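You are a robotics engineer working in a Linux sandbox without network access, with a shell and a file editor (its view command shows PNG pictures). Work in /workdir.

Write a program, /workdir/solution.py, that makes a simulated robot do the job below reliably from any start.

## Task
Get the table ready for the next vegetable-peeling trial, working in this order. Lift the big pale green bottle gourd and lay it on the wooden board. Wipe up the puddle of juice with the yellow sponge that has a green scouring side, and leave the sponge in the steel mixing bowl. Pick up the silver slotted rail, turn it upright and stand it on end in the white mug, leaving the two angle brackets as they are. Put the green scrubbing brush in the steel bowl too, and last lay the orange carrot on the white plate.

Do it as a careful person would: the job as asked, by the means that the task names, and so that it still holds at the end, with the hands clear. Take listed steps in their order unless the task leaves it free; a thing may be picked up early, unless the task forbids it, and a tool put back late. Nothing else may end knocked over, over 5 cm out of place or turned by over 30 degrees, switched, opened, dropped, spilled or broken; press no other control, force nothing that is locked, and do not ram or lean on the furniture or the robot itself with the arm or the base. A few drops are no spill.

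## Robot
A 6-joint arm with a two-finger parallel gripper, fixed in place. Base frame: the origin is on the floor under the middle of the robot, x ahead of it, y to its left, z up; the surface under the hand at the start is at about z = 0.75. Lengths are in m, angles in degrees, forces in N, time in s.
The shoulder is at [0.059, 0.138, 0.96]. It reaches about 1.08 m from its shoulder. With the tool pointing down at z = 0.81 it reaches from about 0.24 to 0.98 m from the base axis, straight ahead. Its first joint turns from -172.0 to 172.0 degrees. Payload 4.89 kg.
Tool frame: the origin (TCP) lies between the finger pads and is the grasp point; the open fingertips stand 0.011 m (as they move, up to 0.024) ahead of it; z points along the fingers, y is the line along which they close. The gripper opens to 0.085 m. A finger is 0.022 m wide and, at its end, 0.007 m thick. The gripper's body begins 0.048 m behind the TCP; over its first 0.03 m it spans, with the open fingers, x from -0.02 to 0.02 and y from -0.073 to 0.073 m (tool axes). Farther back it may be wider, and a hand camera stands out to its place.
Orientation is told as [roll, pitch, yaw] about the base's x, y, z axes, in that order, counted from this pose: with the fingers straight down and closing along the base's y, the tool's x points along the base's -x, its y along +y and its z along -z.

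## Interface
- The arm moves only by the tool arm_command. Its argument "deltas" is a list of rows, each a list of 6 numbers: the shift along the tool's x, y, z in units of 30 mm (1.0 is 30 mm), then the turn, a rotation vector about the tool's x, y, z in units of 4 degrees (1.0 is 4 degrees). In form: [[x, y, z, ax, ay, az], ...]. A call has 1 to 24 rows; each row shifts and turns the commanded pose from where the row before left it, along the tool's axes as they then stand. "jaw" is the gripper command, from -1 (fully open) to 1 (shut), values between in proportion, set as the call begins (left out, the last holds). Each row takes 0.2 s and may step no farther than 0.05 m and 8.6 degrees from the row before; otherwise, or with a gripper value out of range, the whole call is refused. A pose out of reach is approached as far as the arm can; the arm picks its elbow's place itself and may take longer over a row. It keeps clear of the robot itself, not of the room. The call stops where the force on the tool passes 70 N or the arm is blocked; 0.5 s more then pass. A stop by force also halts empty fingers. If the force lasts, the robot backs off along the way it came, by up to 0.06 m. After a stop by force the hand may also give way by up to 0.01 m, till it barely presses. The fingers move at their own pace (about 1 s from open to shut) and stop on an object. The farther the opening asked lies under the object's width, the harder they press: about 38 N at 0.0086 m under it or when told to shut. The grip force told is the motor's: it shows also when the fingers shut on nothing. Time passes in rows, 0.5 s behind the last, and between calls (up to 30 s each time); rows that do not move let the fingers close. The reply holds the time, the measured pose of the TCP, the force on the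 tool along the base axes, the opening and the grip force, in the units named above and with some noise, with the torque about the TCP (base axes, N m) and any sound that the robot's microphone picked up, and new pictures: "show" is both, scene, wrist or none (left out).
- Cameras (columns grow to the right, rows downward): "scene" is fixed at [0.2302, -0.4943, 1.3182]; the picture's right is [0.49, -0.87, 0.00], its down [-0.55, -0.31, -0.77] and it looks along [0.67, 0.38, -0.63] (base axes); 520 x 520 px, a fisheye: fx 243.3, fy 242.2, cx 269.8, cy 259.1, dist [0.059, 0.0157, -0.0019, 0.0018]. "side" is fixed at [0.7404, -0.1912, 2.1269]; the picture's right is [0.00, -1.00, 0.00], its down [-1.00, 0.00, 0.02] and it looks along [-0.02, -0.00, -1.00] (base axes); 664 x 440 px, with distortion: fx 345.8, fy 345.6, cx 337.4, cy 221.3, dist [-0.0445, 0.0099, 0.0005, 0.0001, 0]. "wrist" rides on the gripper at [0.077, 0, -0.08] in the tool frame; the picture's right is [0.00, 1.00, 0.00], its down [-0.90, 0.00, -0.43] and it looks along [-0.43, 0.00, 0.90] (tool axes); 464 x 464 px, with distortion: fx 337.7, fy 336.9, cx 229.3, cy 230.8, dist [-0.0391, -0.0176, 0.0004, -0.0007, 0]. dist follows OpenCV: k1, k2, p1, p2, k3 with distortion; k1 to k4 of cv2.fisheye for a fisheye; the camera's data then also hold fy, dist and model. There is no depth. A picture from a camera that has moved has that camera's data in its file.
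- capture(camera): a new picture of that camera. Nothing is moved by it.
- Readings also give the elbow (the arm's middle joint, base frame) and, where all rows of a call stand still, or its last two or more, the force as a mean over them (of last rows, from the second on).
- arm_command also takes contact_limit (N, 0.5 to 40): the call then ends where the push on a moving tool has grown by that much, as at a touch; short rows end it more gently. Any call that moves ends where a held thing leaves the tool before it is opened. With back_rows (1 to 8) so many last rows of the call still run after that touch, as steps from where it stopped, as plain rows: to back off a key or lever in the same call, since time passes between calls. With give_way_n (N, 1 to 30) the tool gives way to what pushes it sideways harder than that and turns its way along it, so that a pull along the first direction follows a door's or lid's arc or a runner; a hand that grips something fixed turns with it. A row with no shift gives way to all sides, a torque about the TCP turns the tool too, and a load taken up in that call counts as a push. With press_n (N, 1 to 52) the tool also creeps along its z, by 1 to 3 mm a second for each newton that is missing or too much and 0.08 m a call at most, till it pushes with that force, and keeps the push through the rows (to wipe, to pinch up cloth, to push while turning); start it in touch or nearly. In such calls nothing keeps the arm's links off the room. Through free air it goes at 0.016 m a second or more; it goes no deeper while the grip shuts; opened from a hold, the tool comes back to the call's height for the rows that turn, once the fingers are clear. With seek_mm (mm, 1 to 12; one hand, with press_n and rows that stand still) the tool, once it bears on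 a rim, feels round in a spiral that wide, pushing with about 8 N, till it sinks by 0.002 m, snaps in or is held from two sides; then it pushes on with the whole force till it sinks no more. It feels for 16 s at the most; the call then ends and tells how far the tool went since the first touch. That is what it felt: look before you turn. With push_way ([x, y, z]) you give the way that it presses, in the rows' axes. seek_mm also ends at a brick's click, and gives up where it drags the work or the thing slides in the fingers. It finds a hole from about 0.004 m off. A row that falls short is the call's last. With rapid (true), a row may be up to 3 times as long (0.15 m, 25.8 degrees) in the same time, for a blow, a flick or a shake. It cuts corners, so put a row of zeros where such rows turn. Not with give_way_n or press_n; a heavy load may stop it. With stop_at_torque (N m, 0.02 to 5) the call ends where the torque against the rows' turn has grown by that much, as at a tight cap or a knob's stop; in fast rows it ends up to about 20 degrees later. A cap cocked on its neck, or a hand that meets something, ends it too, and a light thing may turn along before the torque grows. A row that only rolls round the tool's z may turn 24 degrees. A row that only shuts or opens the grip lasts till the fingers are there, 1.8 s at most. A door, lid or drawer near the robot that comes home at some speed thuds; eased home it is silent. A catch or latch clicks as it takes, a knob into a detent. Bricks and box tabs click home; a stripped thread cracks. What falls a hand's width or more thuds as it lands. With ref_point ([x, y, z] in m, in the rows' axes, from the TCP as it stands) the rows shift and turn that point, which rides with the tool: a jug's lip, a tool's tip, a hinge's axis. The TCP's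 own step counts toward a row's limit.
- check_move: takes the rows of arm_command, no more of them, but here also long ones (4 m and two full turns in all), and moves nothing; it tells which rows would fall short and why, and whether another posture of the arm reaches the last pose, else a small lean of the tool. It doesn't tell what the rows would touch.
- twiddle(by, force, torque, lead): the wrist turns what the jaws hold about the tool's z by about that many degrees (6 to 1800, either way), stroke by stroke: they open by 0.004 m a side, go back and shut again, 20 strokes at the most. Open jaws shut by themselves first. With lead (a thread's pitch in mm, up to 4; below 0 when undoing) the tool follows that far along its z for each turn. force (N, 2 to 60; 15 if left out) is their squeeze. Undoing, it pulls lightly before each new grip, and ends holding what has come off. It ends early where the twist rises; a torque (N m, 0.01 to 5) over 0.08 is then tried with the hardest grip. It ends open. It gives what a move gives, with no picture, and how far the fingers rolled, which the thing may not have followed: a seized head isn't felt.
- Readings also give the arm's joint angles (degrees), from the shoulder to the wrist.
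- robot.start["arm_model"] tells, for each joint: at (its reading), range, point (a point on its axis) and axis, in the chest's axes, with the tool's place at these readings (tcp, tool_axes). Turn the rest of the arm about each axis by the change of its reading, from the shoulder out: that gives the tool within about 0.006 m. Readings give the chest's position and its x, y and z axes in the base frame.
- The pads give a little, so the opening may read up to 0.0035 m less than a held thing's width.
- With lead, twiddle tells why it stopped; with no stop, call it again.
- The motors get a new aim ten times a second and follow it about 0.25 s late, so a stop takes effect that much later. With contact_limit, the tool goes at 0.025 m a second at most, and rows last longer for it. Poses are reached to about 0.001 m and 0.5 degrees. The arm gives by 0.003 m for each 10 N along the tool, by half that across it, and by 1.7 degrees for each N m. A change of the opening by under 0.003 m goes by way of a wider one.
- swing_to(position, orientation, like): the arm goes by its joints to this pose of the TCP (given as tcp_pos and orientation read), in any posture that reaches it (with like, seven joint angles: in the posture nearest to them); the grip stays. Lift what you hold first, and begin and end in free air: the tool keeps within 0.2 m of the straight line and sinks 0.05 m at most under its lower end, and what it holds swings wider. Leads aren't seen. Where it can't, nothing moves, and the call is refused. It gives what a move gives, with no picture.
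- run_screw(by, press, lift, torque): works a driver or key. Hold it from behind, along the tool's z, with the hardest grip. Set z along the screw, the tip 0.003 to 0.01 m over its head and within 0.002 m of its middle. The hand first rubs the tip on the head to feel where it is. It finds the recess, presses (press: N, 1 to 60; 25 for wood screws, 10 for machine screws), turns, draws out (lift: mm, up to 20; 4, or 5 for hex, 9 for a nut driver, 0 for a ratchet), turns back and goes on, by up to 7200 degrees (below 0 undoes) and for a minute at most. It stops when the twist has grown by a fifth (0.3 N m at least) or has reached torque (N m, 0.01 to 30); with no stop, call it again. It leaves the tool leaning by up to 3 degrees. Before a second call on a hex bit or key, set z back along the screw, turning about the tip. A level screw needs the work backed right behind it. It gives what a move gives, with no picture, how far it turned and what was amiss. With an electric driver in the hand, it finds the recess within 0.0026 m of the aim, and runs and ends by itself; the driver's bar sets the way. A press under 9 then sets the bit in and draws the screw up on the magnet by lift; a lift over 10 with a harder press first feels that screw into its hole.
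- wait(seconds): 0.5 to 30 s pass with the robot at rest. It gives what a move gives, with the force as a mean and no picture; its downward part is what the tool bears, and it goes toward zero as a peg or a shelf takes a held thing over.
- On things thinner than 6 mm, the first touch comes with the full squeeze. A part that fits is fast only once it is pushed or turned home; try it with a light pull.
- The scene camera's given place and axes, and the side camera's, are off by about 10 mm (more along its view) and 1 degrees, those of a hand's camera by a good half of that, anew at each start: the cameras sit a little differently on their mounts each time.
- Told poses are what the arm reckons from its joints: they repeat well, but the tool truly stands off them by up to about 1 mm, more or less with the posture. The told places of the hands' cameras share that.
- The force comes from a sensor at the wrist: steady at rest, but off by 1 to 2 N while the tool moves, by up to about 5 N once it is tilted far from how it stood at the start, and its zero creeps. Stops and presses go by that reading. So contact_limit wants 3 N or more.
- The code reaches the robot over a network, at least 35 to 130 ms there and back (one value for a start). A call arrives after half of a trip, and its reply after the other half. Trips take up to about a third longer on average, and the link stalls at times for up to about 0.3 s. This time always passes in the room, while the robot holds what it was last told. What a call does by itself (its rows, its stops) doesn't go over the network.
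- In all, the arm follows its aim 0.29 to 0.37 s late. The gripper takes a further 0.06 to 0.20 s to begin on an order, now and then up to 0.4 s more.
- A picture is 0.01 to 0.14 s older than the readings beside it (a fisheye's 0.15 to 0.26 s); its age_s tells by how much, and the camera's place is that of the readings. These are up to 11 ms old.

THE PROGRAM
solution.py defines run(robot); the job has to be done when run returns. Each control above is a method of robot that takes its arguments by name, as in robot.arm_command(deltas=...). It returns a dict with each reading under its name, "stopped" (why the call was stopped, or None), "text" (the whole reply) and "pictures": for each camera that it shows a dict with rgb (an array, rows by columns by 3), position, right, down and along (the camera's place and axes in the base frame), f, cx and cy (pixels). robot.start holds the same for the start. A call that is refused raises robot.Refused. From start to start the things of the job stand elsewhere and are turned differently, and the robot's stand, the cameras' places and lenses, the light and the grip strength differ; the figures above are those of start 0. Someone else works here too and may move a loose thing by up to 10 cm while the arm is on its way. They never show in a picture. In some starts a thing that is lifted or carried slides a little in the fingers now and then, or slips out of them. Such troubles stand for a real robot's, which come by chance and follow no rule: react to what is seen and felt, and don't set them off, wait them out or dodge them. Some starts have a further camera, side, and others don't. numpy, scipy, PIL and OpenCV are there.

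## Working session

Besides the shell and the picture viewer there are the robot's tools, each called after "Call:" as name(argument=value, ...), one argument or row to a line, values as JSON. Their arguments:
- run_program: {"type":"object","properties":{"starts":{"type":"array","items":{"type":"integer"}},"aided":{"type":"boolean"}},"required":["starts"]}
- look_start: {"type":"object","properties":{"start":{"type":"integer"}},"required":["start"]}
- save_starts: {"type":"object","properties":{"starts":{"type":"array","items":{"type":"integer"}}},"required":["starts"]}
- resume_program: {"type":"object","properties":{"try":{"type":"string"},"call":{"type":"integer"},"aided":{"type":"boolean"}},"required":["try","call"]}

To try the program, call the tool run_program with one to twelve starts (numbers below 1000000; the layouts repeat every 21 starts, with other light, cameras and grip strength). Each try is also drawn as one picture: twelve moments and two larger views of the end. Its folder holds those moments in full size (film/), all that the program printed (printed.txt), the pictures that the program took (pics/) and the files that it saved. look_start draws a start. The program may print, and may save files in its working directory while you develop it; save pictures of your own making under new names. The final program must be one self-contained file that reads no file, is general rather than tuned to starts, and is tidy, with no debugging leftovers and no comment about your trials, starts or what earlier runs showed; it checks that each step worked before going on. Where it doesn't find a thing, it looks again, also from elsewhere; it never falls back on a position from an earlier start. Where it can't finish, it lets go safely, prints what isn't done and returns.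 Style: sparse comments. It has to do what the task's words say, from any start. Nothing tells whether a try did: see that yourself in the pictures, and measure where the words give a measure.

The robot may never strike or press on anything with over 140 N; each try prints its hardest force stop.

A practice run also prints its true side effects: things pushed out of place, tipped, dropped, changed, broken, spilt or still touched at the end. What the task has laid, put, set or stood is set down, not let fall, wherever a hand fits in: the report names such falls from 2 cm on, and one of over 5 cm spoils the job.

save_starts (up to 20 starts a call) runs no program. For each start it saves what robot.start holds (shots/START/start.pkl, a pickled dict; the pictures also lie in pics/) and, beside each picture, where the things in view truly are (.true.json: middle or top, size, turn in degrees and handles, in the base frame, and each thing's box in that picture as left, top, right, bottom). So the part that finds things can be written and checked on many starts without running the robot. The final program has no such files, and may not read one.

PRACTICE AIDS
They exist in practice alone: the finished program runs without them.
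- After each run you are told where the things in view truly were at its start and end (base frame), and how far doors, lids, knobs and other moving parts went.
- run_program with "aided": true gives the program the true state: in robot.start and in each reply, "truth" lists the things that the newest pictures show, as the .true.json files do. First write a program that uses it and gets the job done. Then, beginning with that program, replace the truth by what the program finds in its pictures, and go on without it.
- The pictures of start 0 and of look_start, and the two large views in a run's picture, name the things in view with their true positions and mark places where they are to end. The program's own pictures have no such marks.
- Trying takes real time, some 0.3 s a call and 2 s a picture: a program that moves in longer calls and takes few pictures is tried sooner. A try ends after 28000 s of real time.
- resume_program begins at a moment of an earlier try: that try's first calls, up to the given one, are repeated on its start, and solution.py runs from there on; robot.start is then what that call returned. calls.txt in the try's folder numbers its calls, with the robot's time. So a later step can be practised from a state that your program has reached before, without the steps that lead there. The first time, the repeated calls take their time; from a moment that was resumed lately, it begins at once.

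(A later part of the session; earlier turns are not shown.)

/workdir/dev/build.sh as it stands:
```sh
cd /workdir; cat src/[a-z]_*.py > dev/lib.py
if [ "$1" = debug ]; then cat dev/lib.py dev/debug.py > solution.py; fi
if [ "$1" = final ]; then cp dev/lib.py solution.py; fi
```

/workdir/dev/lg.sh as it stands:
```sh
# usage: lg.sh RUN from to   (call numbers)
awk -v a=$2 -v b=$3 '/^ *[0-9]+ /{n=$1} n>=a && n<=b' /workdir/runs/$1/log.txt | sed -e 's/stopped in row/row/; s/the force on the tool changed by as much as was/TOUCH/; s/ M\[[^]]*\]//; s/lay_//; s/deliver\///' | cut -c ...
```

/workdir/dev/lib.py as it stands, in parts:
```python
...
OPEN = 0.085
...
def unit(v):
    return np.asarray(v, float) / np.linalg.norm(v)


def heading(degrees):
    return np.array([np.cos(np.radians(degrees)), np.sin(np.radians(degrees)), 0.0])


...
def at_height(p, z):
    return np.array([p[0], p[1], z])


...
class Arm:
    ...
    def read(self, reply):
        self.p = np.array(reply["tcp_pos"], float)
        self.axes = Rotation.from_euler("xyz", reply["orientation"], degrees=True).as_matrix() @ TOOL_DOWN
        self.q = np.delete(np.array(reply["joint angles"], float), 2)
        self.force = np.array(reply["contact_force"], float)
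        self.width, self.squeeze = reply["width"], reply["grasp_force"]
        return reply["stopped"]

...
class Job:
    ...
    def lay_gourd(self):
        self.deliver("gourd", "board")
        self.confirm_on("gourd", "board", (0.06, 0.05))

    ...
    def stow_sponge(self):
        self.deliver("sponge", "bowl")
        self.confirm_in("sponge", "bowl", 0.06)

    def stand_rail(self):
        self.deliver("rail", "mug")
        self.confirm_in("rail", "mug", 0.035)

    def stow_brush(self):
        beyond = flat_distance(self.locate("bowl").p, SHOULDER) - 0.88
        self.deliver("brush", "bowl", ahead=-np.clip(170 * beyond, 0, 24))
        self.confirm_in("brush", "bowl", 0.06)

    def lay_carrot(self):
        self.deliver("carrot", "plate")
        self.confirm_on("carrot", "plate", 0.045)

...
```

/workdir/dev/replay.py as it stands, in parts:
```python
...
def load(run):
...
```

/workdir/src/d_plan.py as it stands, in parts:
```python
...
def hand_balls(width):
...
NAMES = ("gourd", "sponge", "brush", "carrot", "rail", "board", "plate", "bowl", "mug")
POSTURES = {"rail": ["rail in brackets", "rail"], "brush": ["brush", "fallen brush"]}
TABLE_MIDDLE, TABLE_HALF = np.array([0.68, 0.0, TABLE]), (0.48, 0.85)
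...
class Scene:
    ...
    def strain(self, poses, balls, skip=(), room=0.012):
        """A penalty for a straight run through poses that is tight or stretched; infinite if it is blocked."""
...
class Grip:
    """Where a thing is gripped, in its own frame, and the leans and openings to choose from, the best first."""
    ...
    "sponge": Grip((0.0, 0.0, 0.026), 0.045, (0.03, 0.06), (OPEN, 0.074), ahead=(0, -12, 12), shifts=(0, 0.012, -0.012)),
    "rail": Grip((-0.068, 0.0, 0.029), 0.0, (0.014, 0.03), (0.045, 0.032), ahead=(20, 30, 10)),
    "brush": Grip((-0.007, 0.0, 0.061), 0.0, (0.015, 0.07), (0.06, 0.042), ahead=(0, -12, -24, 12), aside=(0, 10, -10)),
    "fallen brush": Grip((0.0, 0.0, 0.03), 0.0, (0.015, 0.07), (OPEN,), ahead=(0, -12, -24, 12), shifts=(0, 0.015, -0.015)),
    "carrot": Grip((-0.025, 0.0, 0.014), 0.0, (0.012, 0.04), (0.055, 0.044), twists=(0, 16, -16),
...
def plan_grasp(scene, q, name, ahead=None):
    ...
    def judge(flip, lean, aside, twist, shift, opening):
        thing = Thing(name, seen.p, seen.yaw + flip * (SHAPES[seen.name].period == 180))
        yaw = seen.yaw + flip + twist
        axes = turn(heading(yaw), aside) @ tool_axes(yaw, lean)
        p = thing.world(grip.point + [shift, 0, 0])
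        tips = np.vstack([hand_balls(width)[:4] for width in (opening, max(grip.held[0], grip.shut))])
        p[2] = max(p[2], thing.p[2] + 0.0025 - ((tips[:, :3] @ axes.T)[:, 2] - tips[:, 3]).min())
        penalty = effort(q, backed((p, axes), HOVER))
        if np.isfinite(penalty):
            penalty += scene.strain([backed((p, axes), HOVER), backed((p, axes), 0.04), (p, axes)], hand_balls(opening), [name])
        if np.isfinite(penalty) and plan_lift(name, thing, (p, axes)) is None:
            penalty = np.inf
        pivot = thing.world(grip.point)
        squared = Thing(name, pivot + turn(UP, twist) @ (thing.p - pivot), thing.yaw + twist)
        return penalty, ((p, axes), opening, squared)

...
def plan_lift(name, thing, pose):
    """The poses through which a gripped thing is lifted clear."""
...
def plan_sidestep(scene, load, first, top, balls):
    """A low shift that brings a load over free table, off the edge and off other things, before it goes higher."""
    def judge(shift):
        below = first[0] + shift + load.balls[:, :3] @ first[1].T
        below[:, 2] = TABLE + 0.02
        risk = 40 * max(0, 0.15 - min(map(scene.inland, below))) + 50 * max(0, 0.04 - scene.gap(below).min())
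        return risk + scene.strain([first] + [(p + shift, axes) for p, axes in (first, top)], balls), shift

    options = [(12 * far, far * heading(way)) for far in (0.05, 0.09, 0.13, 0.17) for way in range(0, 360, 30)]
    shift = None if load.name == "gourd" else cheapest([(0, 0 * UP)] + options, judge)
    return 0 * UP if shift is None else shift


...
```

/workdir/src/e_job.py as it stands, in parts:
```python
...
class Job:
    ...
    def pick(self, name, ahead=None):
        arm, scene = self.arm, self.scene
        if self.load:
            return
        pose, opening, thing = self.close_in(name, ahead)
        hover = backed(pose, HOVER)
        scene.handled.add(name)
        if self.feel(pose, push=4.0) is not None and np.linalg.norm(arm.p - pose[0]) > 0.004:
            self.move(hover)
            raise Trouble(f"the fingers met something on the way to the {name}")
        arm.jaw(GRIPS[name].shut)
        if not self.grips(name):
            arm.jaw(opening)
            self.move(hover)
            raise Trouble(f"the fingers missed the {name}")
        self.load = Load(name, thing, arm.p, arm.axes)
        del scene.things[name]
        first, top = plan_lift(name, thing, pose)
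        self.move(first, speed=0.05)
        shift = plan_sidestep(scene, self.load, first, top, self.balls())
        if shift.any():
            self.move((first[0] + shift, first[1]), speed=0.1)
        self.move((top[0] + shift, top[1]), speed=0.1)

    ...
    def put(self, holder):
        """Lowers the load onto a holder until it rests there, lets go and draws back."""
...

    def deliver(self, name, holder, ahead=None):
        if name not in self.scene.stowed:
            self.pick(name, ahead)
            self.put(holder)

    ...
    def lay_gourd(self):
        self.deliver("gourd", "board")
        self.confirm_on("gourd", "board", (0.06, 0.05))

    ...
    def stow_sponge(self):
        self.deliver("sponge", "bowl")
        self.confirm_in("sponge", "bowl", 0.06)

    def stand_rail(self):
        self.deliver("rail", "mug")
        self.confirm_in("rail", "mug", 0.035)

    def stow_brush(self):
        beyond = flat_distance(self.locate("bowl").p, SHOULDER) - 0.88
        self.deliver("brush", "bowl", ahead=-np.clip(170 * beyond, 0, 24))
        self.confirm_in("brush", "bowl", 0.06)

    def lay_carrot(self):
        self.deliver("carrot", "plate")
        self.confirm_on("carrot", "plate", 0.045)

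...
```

Call:
run_program(
  starts=[8,9,10,13,19,20],
  aided=true,
)

```text
start 8: the program ran to its end; ended at 396 s after 218 calls; force stops 0; side effects: none; picture: runs/014_start8/film.png
truly, at the start (base frame, m): bottle gourd middle [0.818, 0.002, 0.794], turned -29.0 degrees; board top [0.448, 0.164, 0.772], turned -118.0 degrees; sponge middle [0.589, -0.279, 0.766]; steel mixing bowl middle [0.877, -0.549, 0.8], turned -55.0 degrees; slotted rail middle [0.719, -0.278, 0.76], turned -90.0 degrees; mug middle [0.624, -0.446, 0.797], turned -71.0 degrees; vegetable brush middle [0.467, -0.11, 0.782], turned 150.0 degrees; carrot middle [0.814, 0.39, 0.766], turned -107.0 degrees; dinner plate middle [0.375, -0.523, 0.762], turned 51.0 degrees
truly, at the end (base frame, m): bottle gourd middle [0.452, 0.162, 0.816], turned 62.0 degrees; board top [0.448, 0.164, 0.772], turned -118.0 degrees; sponge middle [0.87, -0.543, 0.774]; steel mixing bowl middle [0.874, -0.548, 0.8], turned -56.0 degrees; slotted rail middle [0.608, -0.438, 0.832], turned 42.0 degrees; mug middle [0.624, -0.446, 0.797], turned -71.0 degrees; vegetable brush middle [0.887, -0.551, 0.811], turned -19.0 degrees; carrot middle [0.374, -0.519, 0.785], turned 121.0 degrees; dinner plate middle [0.375, -0.523, 0.762], turned 51.0 degrees
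Trouble: the gourd slipped out of the fingers.
Trouble: the sponge slipped out of the fingers.
Trouble: the rail slipped out of the fingers.
Trouble: the brush slipped out of the fingers.
Trouble: the carrot slipped out of the fingers.

start 9: the program ran to its end; ended at 399 s after 218 calls; force stops 0; side effects: gourd was dropped, not set down; carrot was dropped, not set down; picture: runs/014_start9/film.png
truly, at the start (base frame, m): bottle gourd middle [0.868, 0.151, 0.794], turned -29.0 degrees; board top [0.482, 0.308, 0.772], turned 163.0 degrees; sponge middle [0.709, -0.017, 0.766]; steel mixing bowl middle [0.94, -0.415, 0.8], turned 107.0 degrees; slotted rail middle [0.769, -0.128, 0.76], turned -90.0 degrees; mug middle [0.694, -0.454, 0.797], turned 152.0 degrees; vegetable brush middle [0.531, 0.038, 0.782], turned -125.0 degrees; carrot middle [0.806, 0.397, 0.766], turned 92.0 degrees; dinner plate middle [0.428, -0.209, 0.762], turned -153.0 degrees; wooden board middle [0.482, 0.308, 0.761], turned 163.0 degrees; angle bracket middle [0.77, -0.097, 0.77], turned -90.0 degrees; angle bracket middle [0.771, -0.159, 0.77], turned 90.0 degrees
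truly, at the end (base frame, m): bottle gourd middle [0.482, 0.306, 0.816], turned -18.0 degrees; board top [0.482, 0.308, 0.772], turned 163.0 degrees; sponge middle [0.941, -0.416, 0.771]; steel mixing bowl middle [0.94, -0.415, 0.8], turned 107.0 degrees; slotted rail middle [0.715, -0.459, 0.832], turned -136.0 degrees; mug middle [0.694, -0.454, 0.797], turned 152.0 degrees; vegetable brush middle [0.952, -0.412, 0.81], turned 0.0 degrees; carrot middle [0.43, -0.211, 0.785], turned -19.0 degrees; dinner plate middle [0.428, -0.209, 0.762], turned -153.0 degrees
Trouble: the gourd slipped out of the fingers.
Trouble: the sponge slipped out of the fingers.
Trouble: the rail slipped out of the fingers.
Trouble: the brush slipped out of the fingers.
Trouble: the brush slipped out of the fingers.
Trouble: the carrot slipped out of the fingers.

start 10: the program ran to its end; ended at 392 s after 212 calls; force stops 0; side effects: gourd was dropped, not set down; carrot was dropped, not set down; picture: runs/014_start10/film.png
truly, at the start (base frame, m): bottle gourd middle [0.818, 0.051, 0.794], turned -29.0 degrees; board top [0.45, 0.2, 0.772], turned -90.0 degrees; sponge middle [0.578, -0.124, 0.766]; steel mixing bowl middle [0.886, -0.488, 0.8], turned 133.0 degrees; slotted rail middle [0.719, -0.228, 0.76], turned -90.0 degrees; mug middle [0.634, -0.501, 0.797], turned 139.0 degrees; vegetable brush middle [0.341, -0.245, 0.782], turned -2.0 degrees; carrot middle [0.928, 0.458, 0.766], turned -15.0 degrees; dinner plate middle [0.41, -0.483, 0.762], turned 108.0 degrees; angle bracket middle [0.72, -0.197, 0.77], turned -90.0 degrees; angle bracket middle [0.721, -0.259, 0.77], turned 90.0 degrees
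truly, at the end (base frame, m): bottle gourd middle [0.448, 0.193, 0.816], turned -89.0 degrees; board top [0.45, 0.2, 0.772], turned -90.0 degrees; sponge middle [0.889, -0.491, 0.772]; steel mixing bowl middle [0.886, -0.488, 0.8], turned 133.0 degrees; slotted rail middle [0.645, -0.518, 0.832], turned -51.0 degrees; mug middle [0.634, -0.501, 0.797], turned 139.0 degrees; vegetable brush middle [0.886, -0.491, 0.82], turned -19.0 degrees; carrot middle [0.409, -0.489, 0.781], turned -36.0 degrees; dinner plate middle [0.41, -0.483, 0.762], turned 108.0 degrees
Trouble: the gourd slipped out of the fingers.
Trouble: the sponge slipped out of the fingers.
Trouble: the rail slipped out of the fingers.
Trouble: the brush slipped out of the fingers.
Trouble: the carrot slipped out of the fingers.

start 13: the program ran to its end; ended at 312 s after 166 calls; force stops 0; side effects: bracket was to be left alone; bracket was to be left alone; picture: runs/014_start13/film.png
truly, at the start (base frame, m): bottle gourd middle [0.918, 0.152, 0.794], turned -29.0 degrees; board top [0.55, 0.3, 0.772], turned -90.0 degrees; sponge middle [0.64, -0.015, 0.766]; steel mixing bowl middle [0.996, -0.396, 0.8], turned 122.0 degrees; slotted rail middle [0.819, -0.128, 0.76], turned -90.0 degrees; mug middle [0.73, -0.421, 0.797], turned 110.0 degrees; vegetable brush middle [0.391, 0.058, 0.782], turned 0.0 degrees; carrot middle [0.898, 0.492, 0.766], turned -36.0 degrees; dinner plate middle [0.477, -0.263, 0.762], turned 110.0 degrees
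truly, at the end (base frame, m): bottle gourd middle [0.556, 0.299, 0.816], turned -91.0 degrees; board top [0.55, 0.3, 0.772], turned -90.0 degrees; sponge middle [0.988, -0.393, 0.775]; steel mixing bowl middle [0.991, -0.394, 0.8], turned 122.0 degrees; slotted rail middle [0.84, -0.124, 0.76], turned -85.0 degrees; mug middle [0.735, -0.416, 0.797], turned 111.0 degrees; vegetable brush middle [0.391, 0.058, 0.782], turned 0.0 degrees; carrot middle [0.898, 0.492, 0.766], turned -36.0 degrees; dinner plate middle [0.477, -0.263, 0.762], turned 110.0 degrees; angle bracket middle [0.822, -0.156, 0.77], turned 95.0 degrees; angle bracket middle [0.821, -0.095, 0.77], turned -85.0 degrees
Trouble: the gourd slipped out of the fingers.
Trouble: the sponge slipped out of the fingers.
Trouble: the rail slipped out of the fingers.
Trouble: the rail did not come to rest where the mug should bear it.
Trouble: the rail did not come to rest where the mug should bear it.
Trouble: the rail did not come to rest where the mug should bear it.
Trouble: the rail did not come to rest where the mug should bear it.
Not done: rail upright in the mug, brush in the bowl, carrot on the plate.

start 19: the program ran to its end; ended at 386 s after 208 calls; force stops 0; side effects: carrot was dropped, not set down; gourd was dropped, not set down; picture: runs/014_start19/film.png
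truly, at the start (base frame, m): bottle gourd middle [0.868, 0.101, 0.794], turned -29.0 degrees; board top [0.5, 0.25, 0.772], turned -90.0 degrees; sponge middle [0.605, -0.172, 0.766]; steel mixing bowl middle [0.906, -0.484, 0.8], turned 132.0 degrees; slotted rail middle [0.769, -0.178, 0.76], turned -90.0 degrees; mug middle [0.665, -0.424, 0.797], turned 34.0 degrees; vegetable brush middle [0.401, -0.112, 0.782], turned 47.0 degrees; carrot middle [0.769, 0.511, 0.766], turned 74.0 degrees; dinner plate middle [0.44, -0.405, 0.762], turned 11.0 degrees; wooden board middle [0.5, 0.25, 0.761], turned -90.0 degrees
truly, at the end (base frame, m): bottle gourd middle [0.499, 0.25, 0.816], turned -91.0 degrees; board top [0.5, 0.25, 0.772], turned -90.0 degrees; sponge middle [0.908, -0.486, 0.772]; steel mixing bowl middle [0.906, -0.484, 0.8], turned 132.0 degrees; slotted rail middle [0.639, -0.443, 0.832], turned -47.0 degrees; mug middle [0.665, -0.424, 0.797], turned 34.0 degrees; vegetable brush middle [0.908, -0.486, 0.82], turned -20.0 degrees; carrot middle [0.442, -0.403, 0.785], turned 41.0 degrees; dinner plate middle [0.44, -0.405, 0.762], turned 11.0 degrees
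Trouble: the gourd slipped out of the fingers.
Trouble: the sponge slipped out of the fingers.
Trouble: the rail slipped out of the fingers.
Trouble: the brush slipped out of the fingers.
Trouble: the carrot slipped out of the fingers.

start 20: the program ran to its end; ended at 379 s after 208 calls; force stops 0; side effects: gourd was dropped, not set down; carrot was dropped, not set down; picture: runs/014_start20/film.png
truly, at the start (base frame, m): bottle gourd middle [0.818, 0.152, 0.794], turned -29.0 degrees; board top [0.45, 0.3, 0.772], turned -90.0 degrees; sponge middle [0.525, -0.067, 0.766]; steel mixing bowl middle [0.896, -0.334, 0.8], turned -170.0 degrees; slotted rail middle [0.719, -0.128, 0.76], turned -90.0 degrees; mug middle [0.603, -0.343, 0.797], turned 47.0 degrees; vegetable brush middle [0.347, 0.02, 0.782], turned -32.0 degrees; carrot middle [0.925, 0.485, 0.766], turned 27.0 degrees; dinner plate middle [0.349, -0.421, 0.762], turned 171.0 degrees; angle bracket middle [0.72, -0.097, 0.77], turned -90.0 degrees; angle bracket middle [0.721, -0.159, 0.77], turned 90.0 degrees
truly, at the end (base frame, m): bottle gourd middle [0.45, 0.298, 0.816], turned -90.0 degrees; board top [0.45, 0.3, 0.772], turned -90.0 degrees; sponge middle [0.898, -0.334, 0.772]; steel mixing bowl middle [0.896, -0.334, 0.8], turned -170.0 degrees; slotted rail middle [0.587, -0.36, 0.832], turned -44.0 degrees; mug middle [0.603, -0.343, 0.797], turned 47.0 degrees; vegetable brush middle [0.894, -0.335, 0.81], turned -81.0 degrees; carrot middle [0.354, -0.427, 0.772], turned -18.0 degrees; dinner plate middle [0.349, -0.421, 0.762], turned 171.0 degrees
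Trouble: the gourd slipped out of the fingers.
Trouble: the sponge slipped out of the fingers.
Trouble: the rail slipped out of the fingers.
Trouble: the brush slipped out of the fingers.
Trouble: the carrot slipped out of the fingers.
```

```bash
cd /workdir; n=$(grep -n "FORCED DROP rail" runs/014_start13/log.txt | cut -d: -f1); sed -n "$((n-10)),$((n+62))p" runs/014_start13/log.txt | sed -e 's/stopped in row/row/; s/the force on the tool changed by as much as was.*/TOUCH/; s/ M\[[^]]*\]//; s/stand_rail.//; s/deliver\///' | cut -c1-140
```

```text
111 snap
      unmoved rail True score 0.70 seen 0.84 shift 1.5 dyaw -0.0
112 t199.4 pick/feel p[0.7539 -0.1277 0.7787] o[-0 -20 0] F[-0.3 0.2 0.5] w0.0452 g0.0  
113 t201.1 pick/jaw p[0.7548 -0.1278 0.7788] o[-0 -20 0] F[-0.3 0.1 0.2] w0.0201 g44.9  
114 t203.4 pick/move p[0.7543 -0.1280 0.8339] o[0 -20 0] F[0.4 0.4 -0.4] w0.0201 g44.6  
      TRUTH slotted rail [0.819 -0.128 0.815] yaw -90.0 tilt 0
115 t205.6 pick/move p[0.7541 -0.0382 0.8339] o[0 -20 0] F[0.2 -0.6 -1.1] w0.0201 g44.7  
      TRUTH slotted rail [0.819 -0.038 0.816] yaw -90.0 tilt 1
116 t207.5 pick/move p[0.7551 -0.0376 0.8948] o[-0 -20 0] F[0.1 0.1 -0.7] w0.0201 g44.6  
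      TRUTH slotted rail [0.820 -0.038 0.876] yaw -90.0 tilt 0
      FORCED DROP rail at 0.15
117 t209.2 put/aim p[0.7683 -0.1204 0.9143] o[10 -14 -19] F[0.1 -0.5 -0.1] w0.0201 g44.5  
      TRUTH slotted rail [0.830 -0.134 0.889] yaw -107.0 tilt 11
118 t210.9 put/aim p[0.7684 -0.1205 0.9143] o[10 -14 -19] F[-0.3 0.4 0.9] w0.0847 g0.1  
      TRUTH slotted rail [0.840 -0.123 0.760] yaw -85.0 tilt 0
119 t213.4 put/aim p[0.7684 -0.1205 0.9143] o[10 -14 -19] F[-0.5 0.2 0.2] w0.0 g35.8  
>>> Trouble: the rail slipped out of the fingers.
120 t215.1 rise/jaw p[0.7684 -0.1205 0.9143] o[10 -14 -19] F[-0.4 -0.1 0.4] w0.0456 g0.0  
121 t216.7 rise/move p[0.7683 -0.1203 0.9502] o[10 -14 -19] F[-0.3 0.0 -0.1] w0.0456 g0.0  
122 t218.2 rise/jaw p[0.7683 -0.1203 0.9503] o[10 -14 -19] F[0.0 0.0 -0.2] w0.0853 g0.0  
123 t220.3 pick/close_in p[0.7241 -0.1112 1.0936] o[-0 12 -10] F[-0.5 0.0 -0.9] w0.0853 g0.2  
124 snap
      sought rail [0.8412 -0.1231 0.7500] yaw 5.5 score 0.99 seen 1.00 br 0.07 shift 72.9
125 t223.0 pick/close_in p[0.7291 -0.1340 0.9009] o[0 -20 5] F[-1.1 -0.9 0.4] w0.0853 g0.1  
126 snap
      sought rail [0.8437 -0.1224 0.7500] yaw 5.3 score 0.88 seen 1.00 br -0.30 shift 2.6
127 t224.7 pick/close_in p[0.7289 -0.1341 0.9011] o[0 -20 5] F[-0.4 -0.5 0.7] w0.0452 g0.2  
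128 t226.4 pick/close_in p[0.7566 -0.1308 0.8357] o[-0 -20 6] F[-0.9 0.3 0.7] w0.0452 g0.1  
129 snap
      unmoved rail True score 0.86 seen 1.00 shift 1.9 dyaw -0.0
130 t229.6 pick/feel p[0.7758 -0.1288 0.7784] o[-0 -20 6] F[0.2 0.0 0.1] w0.0452 g0.2  
131 t235.3 pick/jaw p[0.7757 -0.1289 0.7788] o[0 -20 6] F[0.1 0.4 1.6] w0.0292 g45.1  
132 t237.7 pick/move p[0.7763 -0.1290 0.8332] o[-0 -20 5] F[0.2 -0.3 -2.0] w0.0292 g44.5  
      TRUTH slotted rail [0.840 -0.124 0.814] yaw -85.0 tilt 0
133 t239.8 pick/move p[0.7761 -0.0386 0.8344] o[0 -20 5] F[0.3 -0.3 -2.0] w0.0292 g45.0  
      TRUTH slotted rail [0.840 -0.033 0.815] yaw -85.0 tilt 0
134 t241.5 pick/move p[0.7749 -0.0384 0.8941] o[0 -20 5] F[-0.1 0.6 -1.9] w0.0292 g44.4  
      TRUTH slotted rail [0.839 -0.032 0.875] yaw -85.0 tilt 0
135 t246.7 put/aim p[0.5993 -0.5823 1.0270] o[1 48 -132] F[-0.4 0.2 -1.5] w0.0292 g44.6  
      TRUTH slotted rail [0.595 -0.587 0.960] yaw 137.0 tilt 68
      TRUTH courgette [0.550 -0.745 0.776] yaw -2.0 tilt 0
      TRUTH produce tray [0.560 -0.785 0.759] yaw 1.0 tilt 0
      TRUTH aubergine [0.560 -0.825 0.794] yaw 3.0 tilt 0
136 t247.6 put/aim p[0.6011 -0.5833 1.0238] o[0 48 -133] F[-0.5 0.7 -0.7] w0.0292 g45.2  
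137 snap
      sought mug [0.7368 -0.4369 0.7500] yaw 0.0 score 0.97 seen 1.00 br 0.05 shift 3.9
138 t250.5 put/move p[0.7191 -0.4554 1.0151] o[1 70 -132] F[-1.6 0.7 -0.4] w0.0292 g44.6  
      TRUTH slotted rail [0.732 -0.441 0.951] yaw 137.0 tilt 90
139 t254.8 put/feel p[0.7192 -0.4552 0.9335] o[1 70 -132] F[-1.1 0.3 1.7] w0.0292 g44.8 row 5: TOUCH
      TRUTH slotted rail [0.733 -0.441 0.869] yaw 137.0 tilt 90
140 t256.5 put/move p[0.7195 -0.4559 1.0140] o[1 70 -132] F[-1.5 0.8 -0.4] w0.0292 g44.9  
      TRUTH slotted rail [0.732 -0.442 0.950] yaw 137.0 tilt 90
141 t258.8 put/move p[0.6026 -0.5803 1.0237] o[0 48 -133] F[-1.4 0.5 -1.2] w0.0292 g45.6  
      TRUTH slotted rail [0.599 -0.585 0.957] yaw 137.0 tilt 69
>>> Trouble: the rail did not come to rest where the mug should bear it.
142 t260.3 put/aim p[0.6028 -0.5804 1.0242] o[0 40 -133] F[-0.3 -0.1 -1.7] w0.0292 g44.6  
      TRUTH slotted rail [0.592 -0.592 0.959] yaw 137.0 tilt 60
143 snap
      sought mug [0.7370 -0.4372 0.7500] yaw 0.0 score 0.96 seen 1.00 br 0.04 shift 0.3
144 t263.2 put/move p[0.7203 -0.4557 1.0138] o[-0 62 -133] F[-0.4 0.8 0.3] w0.0292 g44.4  
      TRUTH slotted rail [0.727 -0.448 0.947] yaw 137.0 tilt 82
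145 t267.4 put/feel p[0.7201 -0.4566 0.9363] o[0 62 -133] F[-1.7 -0.2 2.3] w0.0292 g44.8 row 5: TOUCH
      TRUTH slotted rail [0.727 -0.449 0.870] yaw 137.0 tilt 83
146 t269.1 put/move p[0.7197 -0.4549 1.0137] o[1 62 -132] F[-0.5 -0.2 -0.9] w0.0292 g44.8  
      TRUTH slotted rail [0.727 -0.448 0.947] yaw 137.0 tilt 82
147 t271.4 put/move p[0.6030 -0.5811 1.0242] o[0 40 -133] F[-0.4 -0.6 -1.5] w0.0292 g44.8  
      TRUTH slotted rail [0.592 -0.592 0.959] yaw 137.0 tilt 61
>>> Trouble: the rail did not come to rest where the mug should bear it.
148 t272.9 put/aim p[0.6038 -0.5799 1.0248] o[0 32 -132] F[-0.4 0.2 -1.8] w0.0292 g44.4  
      TRUTH slotted rail [0.587 -0.598 0.962] yaw 137.0 tilt 53
149 snap
      sought mug [0.7370 -0.4375 0.7500] yaw 0.0 score 0.96 seen 1.00 br 0.01 shift 0.3
150 t275.8 put/move p[0.7199 -0.4566 1.0145] o[1 54 -132] F[-0.5 0.1 -1.3] w0.0292 g44.8  
```

```bash
cd /workdir; cat > dev/around.sh <<'EOF'
# around.sh RUN pattern before after [nth]
n=$(grep -n "$2" /workdir/runs/$1/log.txt | sed -n "${5:-1}p" | cut -d: -f1); sed -n "$((n-$3)),$((n+$4))p" /workdir/runs/$1/log.txt | sed -e 's/stopped in row/row/; s/the force on the tool changed by as much as was.*/TOUCH/; s/ M\[[^]]*\]//; s/stand_rail.\|stow_brush.\|lay_carrot.\|lay_gourd.\|stow_sponge.//; s/deliver\///' | cut -c1-140
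EOF
sh dev/around.sh 014_start9 "brush slipped" 22 12 2; for s in 8 10 19 20; do grep -A28 "FORCED DROP brush" runs/014_start$s/log.txt | grep "sought\|unmoved\|MISS\|pick/jaw" | sed 's/stow_brush.deliver.//; s/ M\[[^]]*\]//' | cut -c1-120; done
```

```text
      FORCED DROP brush at 0.4
144 t263.1 put/aim p[0.7398 -0.1204 1.0008] o[2 13 -154] F[-0.6 -0.2 -1.9] w0.0256 g40.6  
      TRUTH vegetable brush [0.735 -0.124 0.971] yaw -155.0 tilt 2
145 t265.2 put/aim p[0.7397 -0.1204 1.0010] o[2 13 -154] F[-0.9 0.1 -0.6] w0.0848 g0.3  
      TRUTH vegetable brush [0.735 0.117 0.774] yaw 123.0 tilt 110
146 t267.4 put/aim p[0.7397 -0.1204 1.0010] o[2 13 -154] F[-0.5 -0.2 -0.7] w0.0 g28.5  
>>> Trouble: the brush slipped out of the fingers.
147 t269.1 rise/jaw p[0.7397 -0.1204 1.0010] o[2 13 -154] F[-0.5 -0.3 -0.8] w0.0448 g0.1  
148 t270.6 rise/jaw p[0.7397 -0.1204 1.0010] o[2 13 -154] F[-0.3 -0.4 -0.5] w0.0848 g0.1  
149 t272.9 pick/close_in p[0.6425 -0.1040 1.0831] o[-0 36 170] F[0.4 -1.0 -1.9] w0.0848 g0.0  
150 snap
      sought fallen brush [0.7351 0.1183 0.7500] yaw 120.0 score 0.78 seen 0.97 br -0.21 shift 238.7
151 t278.2 pick/close_in p[0.7494 0.0946 0.9054] o[0 12 -60] F[-0.2 -0.3 0.4] w0.0848 g0.2  
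152 snap
      sought fallen brush [0.7391 0.1131 0.7500] yaw 121.8 score 0.81 seen 1.00 br -0.14 shift 6.6
153 t280.2 pick/close_in p[0.7446 0.1027 0.8390] o[-0 12 -58] F[-0.2 0.1 0.8] w0.0848 g0.0  
154 snap
      unmoved brush True score 0.77 seen 1.00 shift 1.8 dyaw -0.2
155 t283.6 pick/feel p[0.7395 0.1133 0.7801] o[-0 12 -58] F[-0.3 -0.3 0.9] w0.0848 g0.1  
156 t285.7 pick/jaw p[0.7396 0.1133 0.7805] o[-0 12 -58] F[-0.2 -0.1 1.3] w0.0688 g39.9  
157 t288.8 pick/move p[0.7391 0.1126 0.8355] o[0 12 -58] F[-0.4 0.1 -0.3] w0.0 g22.9 row 8: the held thing left the tool; the commanded pose
      TRUTH vegetable brush [0.714 0.111 0.774] yaw 131.0 tilt 110
>>> Trouble: the brush slipped out of the fingers.
158 t290.3 rise/jaw p[0.7391 0.1126 0.8356] o[0 12 -58] F[-0.3 0.0 0.1] w0.0454 g0.1  
159 t292.6 rise/move p[0.7390 0.1128 0.9498] o[0 12 -58] F[-0.1 -0.1 0.1] w0.0454 g0.0  
160 t294.1 rise/jaw p[0.7390 0.1128 0.9498] o[0 12 -58] F[-0.3 -0.1 0.3] w0.0851 g0.0  
161 t297.3 pick/close_in p[0.6943 0.1047 1.0944] o[-0 12 10] F[0.1 -0.2 -0.2] w0.0851 g0.1  
162 snap
      note carrot [0.8039 0.4178 0.7500] yaw 271.1 score 0.90 seen 0.72 br -0.28 shift 19.0
      sought fallen brush [0.7157 0.1091 0.7500] yaw 129.7 score 0.87 seen 1.00 br -0.13 shift 23.7
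163 t300.6 pick/close_in p[0.7332 0.0885 0.9064] o[0 12 -50] F[-0.2 -0.1 0.7] w0.0851 g0.0  
164 snap
      sought fallen brush [0.7187 0.1077 0.7500] yaw 130.3 score 0.80 seen 1.00 br -0.14 shift 3.3
165 t302.6 pick/close_in p[0.7266 0.0980 0.8389] o[0 12 -50] F[-0.3 0.1 0.7] w0.0851 g0.0  
166 snap
      sought fallen brush [0.6005 -0.0588 0.7500] yaw 160.0 score 0.83 seen 1.00 br -0.18 shift 133.7
      sought fallen brush [0.6070 -0.0624 0.7500] yaw 160.8 score 0.76 seen 1.00 br -0.16 shift 7.4
      unmoved brush True score 0.74 seen 1.00 shift 0.6 dyaw 0.2
168 t301.5 pick/jaw p[0.6070 -0.0630 0.7799] o[0 12 -19] F[-0.1 0.5 0.6] w0.0644 g36.6  
      sought brush [0.6258 -0.3760 0.7500] yaw -8.6 score 1.00 seen 1.00 br -0.16 shift 8.2
      sought brush [0.6264 -0.3758 0.7500] yaw 351.4 score 0.89 seen 1.00 br -0.13 shift 0.7
      unmoved brush True score 0.81 seen 1.00 shift 0.1 dyaw -0.1
162 t296.2 pick/jaw p[0.6196 -0.3745 0.8116] o[0 12 172] F[-0.5 -0.9 0.8] w0.0255 g37.1  
      sought bowl [0.8858 -0.4898 0.7500] yaw 0.0 score 0.97 seen 0.82 br -0.46 shift 0.3
      sought brush [0.5481 -0.1993 0.7500] yaw 26.8 score 1.00 seen 1.00 br -0.22 shift 20.8
      sought brush [0.5472 -0.1988 0.7500] yaw 26.6 score 0.90 seen 1.00 br -0.18 shift 1.0
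      unmoved brush True score 0.82 seen 1.00 shift 0.2 dyaw 0.0
159 t292.4 pick/jaw p[0.5412 -0.2020 0.8119] o[0 12 -154] F[-0.5 0.4 3.0] w0.0256 g24.4  
      sought bowl [0.9062 -0.4853 0.7500] yaw 0.0 score 0.98 seen 0.80 br -0.51 shift 1.8
      sought fallen brush [0.5959 -0.1673 0.7500] yaw 81.9 score 0.83 seen 1.00 br -0.21 shift 87.2
      sought fallen brush [0.5954 -0.1675 0.7500] yaw 83.1 score 0.79 seen 1.00 br -0.19 shift 0.5
      unmoved brush True score 0.88 seen 1.00 shift 0.7 dyaw 1.1
159 t290.4 pick/jaw p[0.5954 -0.1672 0.7802] o[0 0 -97] F[0.3 1.0 0.6] w0.0644 g29.4  
      sought bowl [0.8959 -0.3337 0.7500] yaw 0.0 score 0.91 seen 0.64 br -0.57 shift 1.3
```

```bash
cd /workdir; python3 - <<'EOF'
p='src/d_plan.py'; s=open(p).read()
s=s.replace("0.0, (0.014, 0.03), (0.045, 0.032)","0.0, (0.014, 0.024), (0.045, 0.032)")
s=s.replace('"brush": Grip((-0.007, 0.0, 0.061), 0.0, (0.015, 0.07)','"brush": Grip((-0.007, 0.0, 0.061), 0.0, (0.015, 0.075)')
s=s.replace('Grip((0.0, 0.0, 0.03), 0.0, (0.015, 0.07), (OPEN,)','Grip((0.0, 0.0, 0.025), 0.0, (0.05, 0.075), (OPEN,)')
s=s.replace('''        tips = np.vstack([hand_balls(width)[:4] for width in (opening, max(grip.held[0], grip.shut))])
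''','''        shut = hand_balls(max(grip.held[0], grip.shut))
        tips = np.vstack([hand_balls(opening)[:4], shut[:4]])
''')
s=s.replace('''        if np.isfinite(penalty) and plan_lift(name, thing, (p, axes)) is None:
            penalty = np.inf
''','''        if np.isfinite(penalty):
            penalty += scene.strain([(p, axes)], shut, [name], room=0.004) if plan_lift(name, thing, (p, axes)) else np.inf
''')
s=s.replace('''    options = [(12 * far, far * heading(way)) for far in (0.05, 0.09, 0.13, 0.17) for way in range(0, 360, 30)]
''','''    onward = unit(at_height(scene.things[HOLDERS[load.name]].p - first[0], 0))
    options = [(far * (14 - 6 * heading(way) @ onward), far * heading(way))
               for far in (0.05, 0.09, 0.13, 0.17) for way in range(0, 360, 30)]
''')
s=s.replace('''POSTURES =''','''HOLDERS = {"gourd": "board", "sponge": "bowl", "rail": "mug", "brush": "bowl", "carrot": "plate"}
POSTURES =''')
open(p,'w').write(s)
p='src/e_job.py'; s=open(p).read()
s=s.replace('''    def deliver(self, name, holder, ahead=None):
        if name not in self.scene.stowed:
            self.pick(name, ahead)
            self.put(holder)''','''    def deliver(self, name, ahead=None):
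        if name not in self.scene.stowed:
            self.pick(name, ahead)
            self.put(HOLDERS[name])''')
for a in ('"gourd", "board"','"sponge", "bowl"','"rail", "mug"','"carrot", "plate"'):
    s=s.replace(f'self.deliver({a})',f'self.deliver({a.split(",")[0]})')
s=s.replace('self.deliver("brush", "bowl", ahead','self.deliver("brush", ahead')
s=s.replace('''the fingers missed the {name}''','''the fingers did not close on the {name}''')
open(p,'w').write(s)
EOF
sh dev/build.sh debug; cd dev; python3 t12.py | sed 's/ g[0-9]* / /g; s/ o[0-9]* / /g' | cut -c1-200 | grep -o "^[0-9]* \|rai l[0-9]* side[^ ]*\|NO[A-Z]*\|bru l[0-9]* side[^ ]*\|car l[0-9]* side[^ ]*" | tr '\n' ' '
```

```text
0  rai l20 side9@-90 car l12 side5@-150 1  rai l10 side9@-90 2  rai l20 side9@-90 3  rai l20 side9@-90 bru l24 side17@0 4  rai l20 side9@-90 5  rai l20 side9@-120 bru l24 side17@0 car l12 side13@-120 6  rai l20 side9@90 bru l12 side13@0 7  rai l20 side9@-90 bru l0 side13@0 car l24 side9@-150 8  rai l20 side13@-60 9  rai l20 side9@-90 10  rai l20 side9@-90 bru l12 side13@-30 car l26 side17@-150 11  rai l20 side9@-60 car l22 side5@-120 12  rai l20 side9@-90 13  rai l20 side9@-90 bru l24 side17@0 14  rai l20 side9@-90 bru l24 side17@0 car l24 side5@-90 15  rai l20 side9@-90 16  rai l20 side9@-90 bru l24 side17@-30 car l32 side17@-150 17  rai l20 side9@-120 bru l24 side17@-30 18  rai l20 side9@-90 bru l24 side9@-30 car l9 side5@-120 19  rai l10 side9@-90 bru l12 side9@0 20  rai l20 side9@-90 bru l12 side13@-30 car l32 side13@180 
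```

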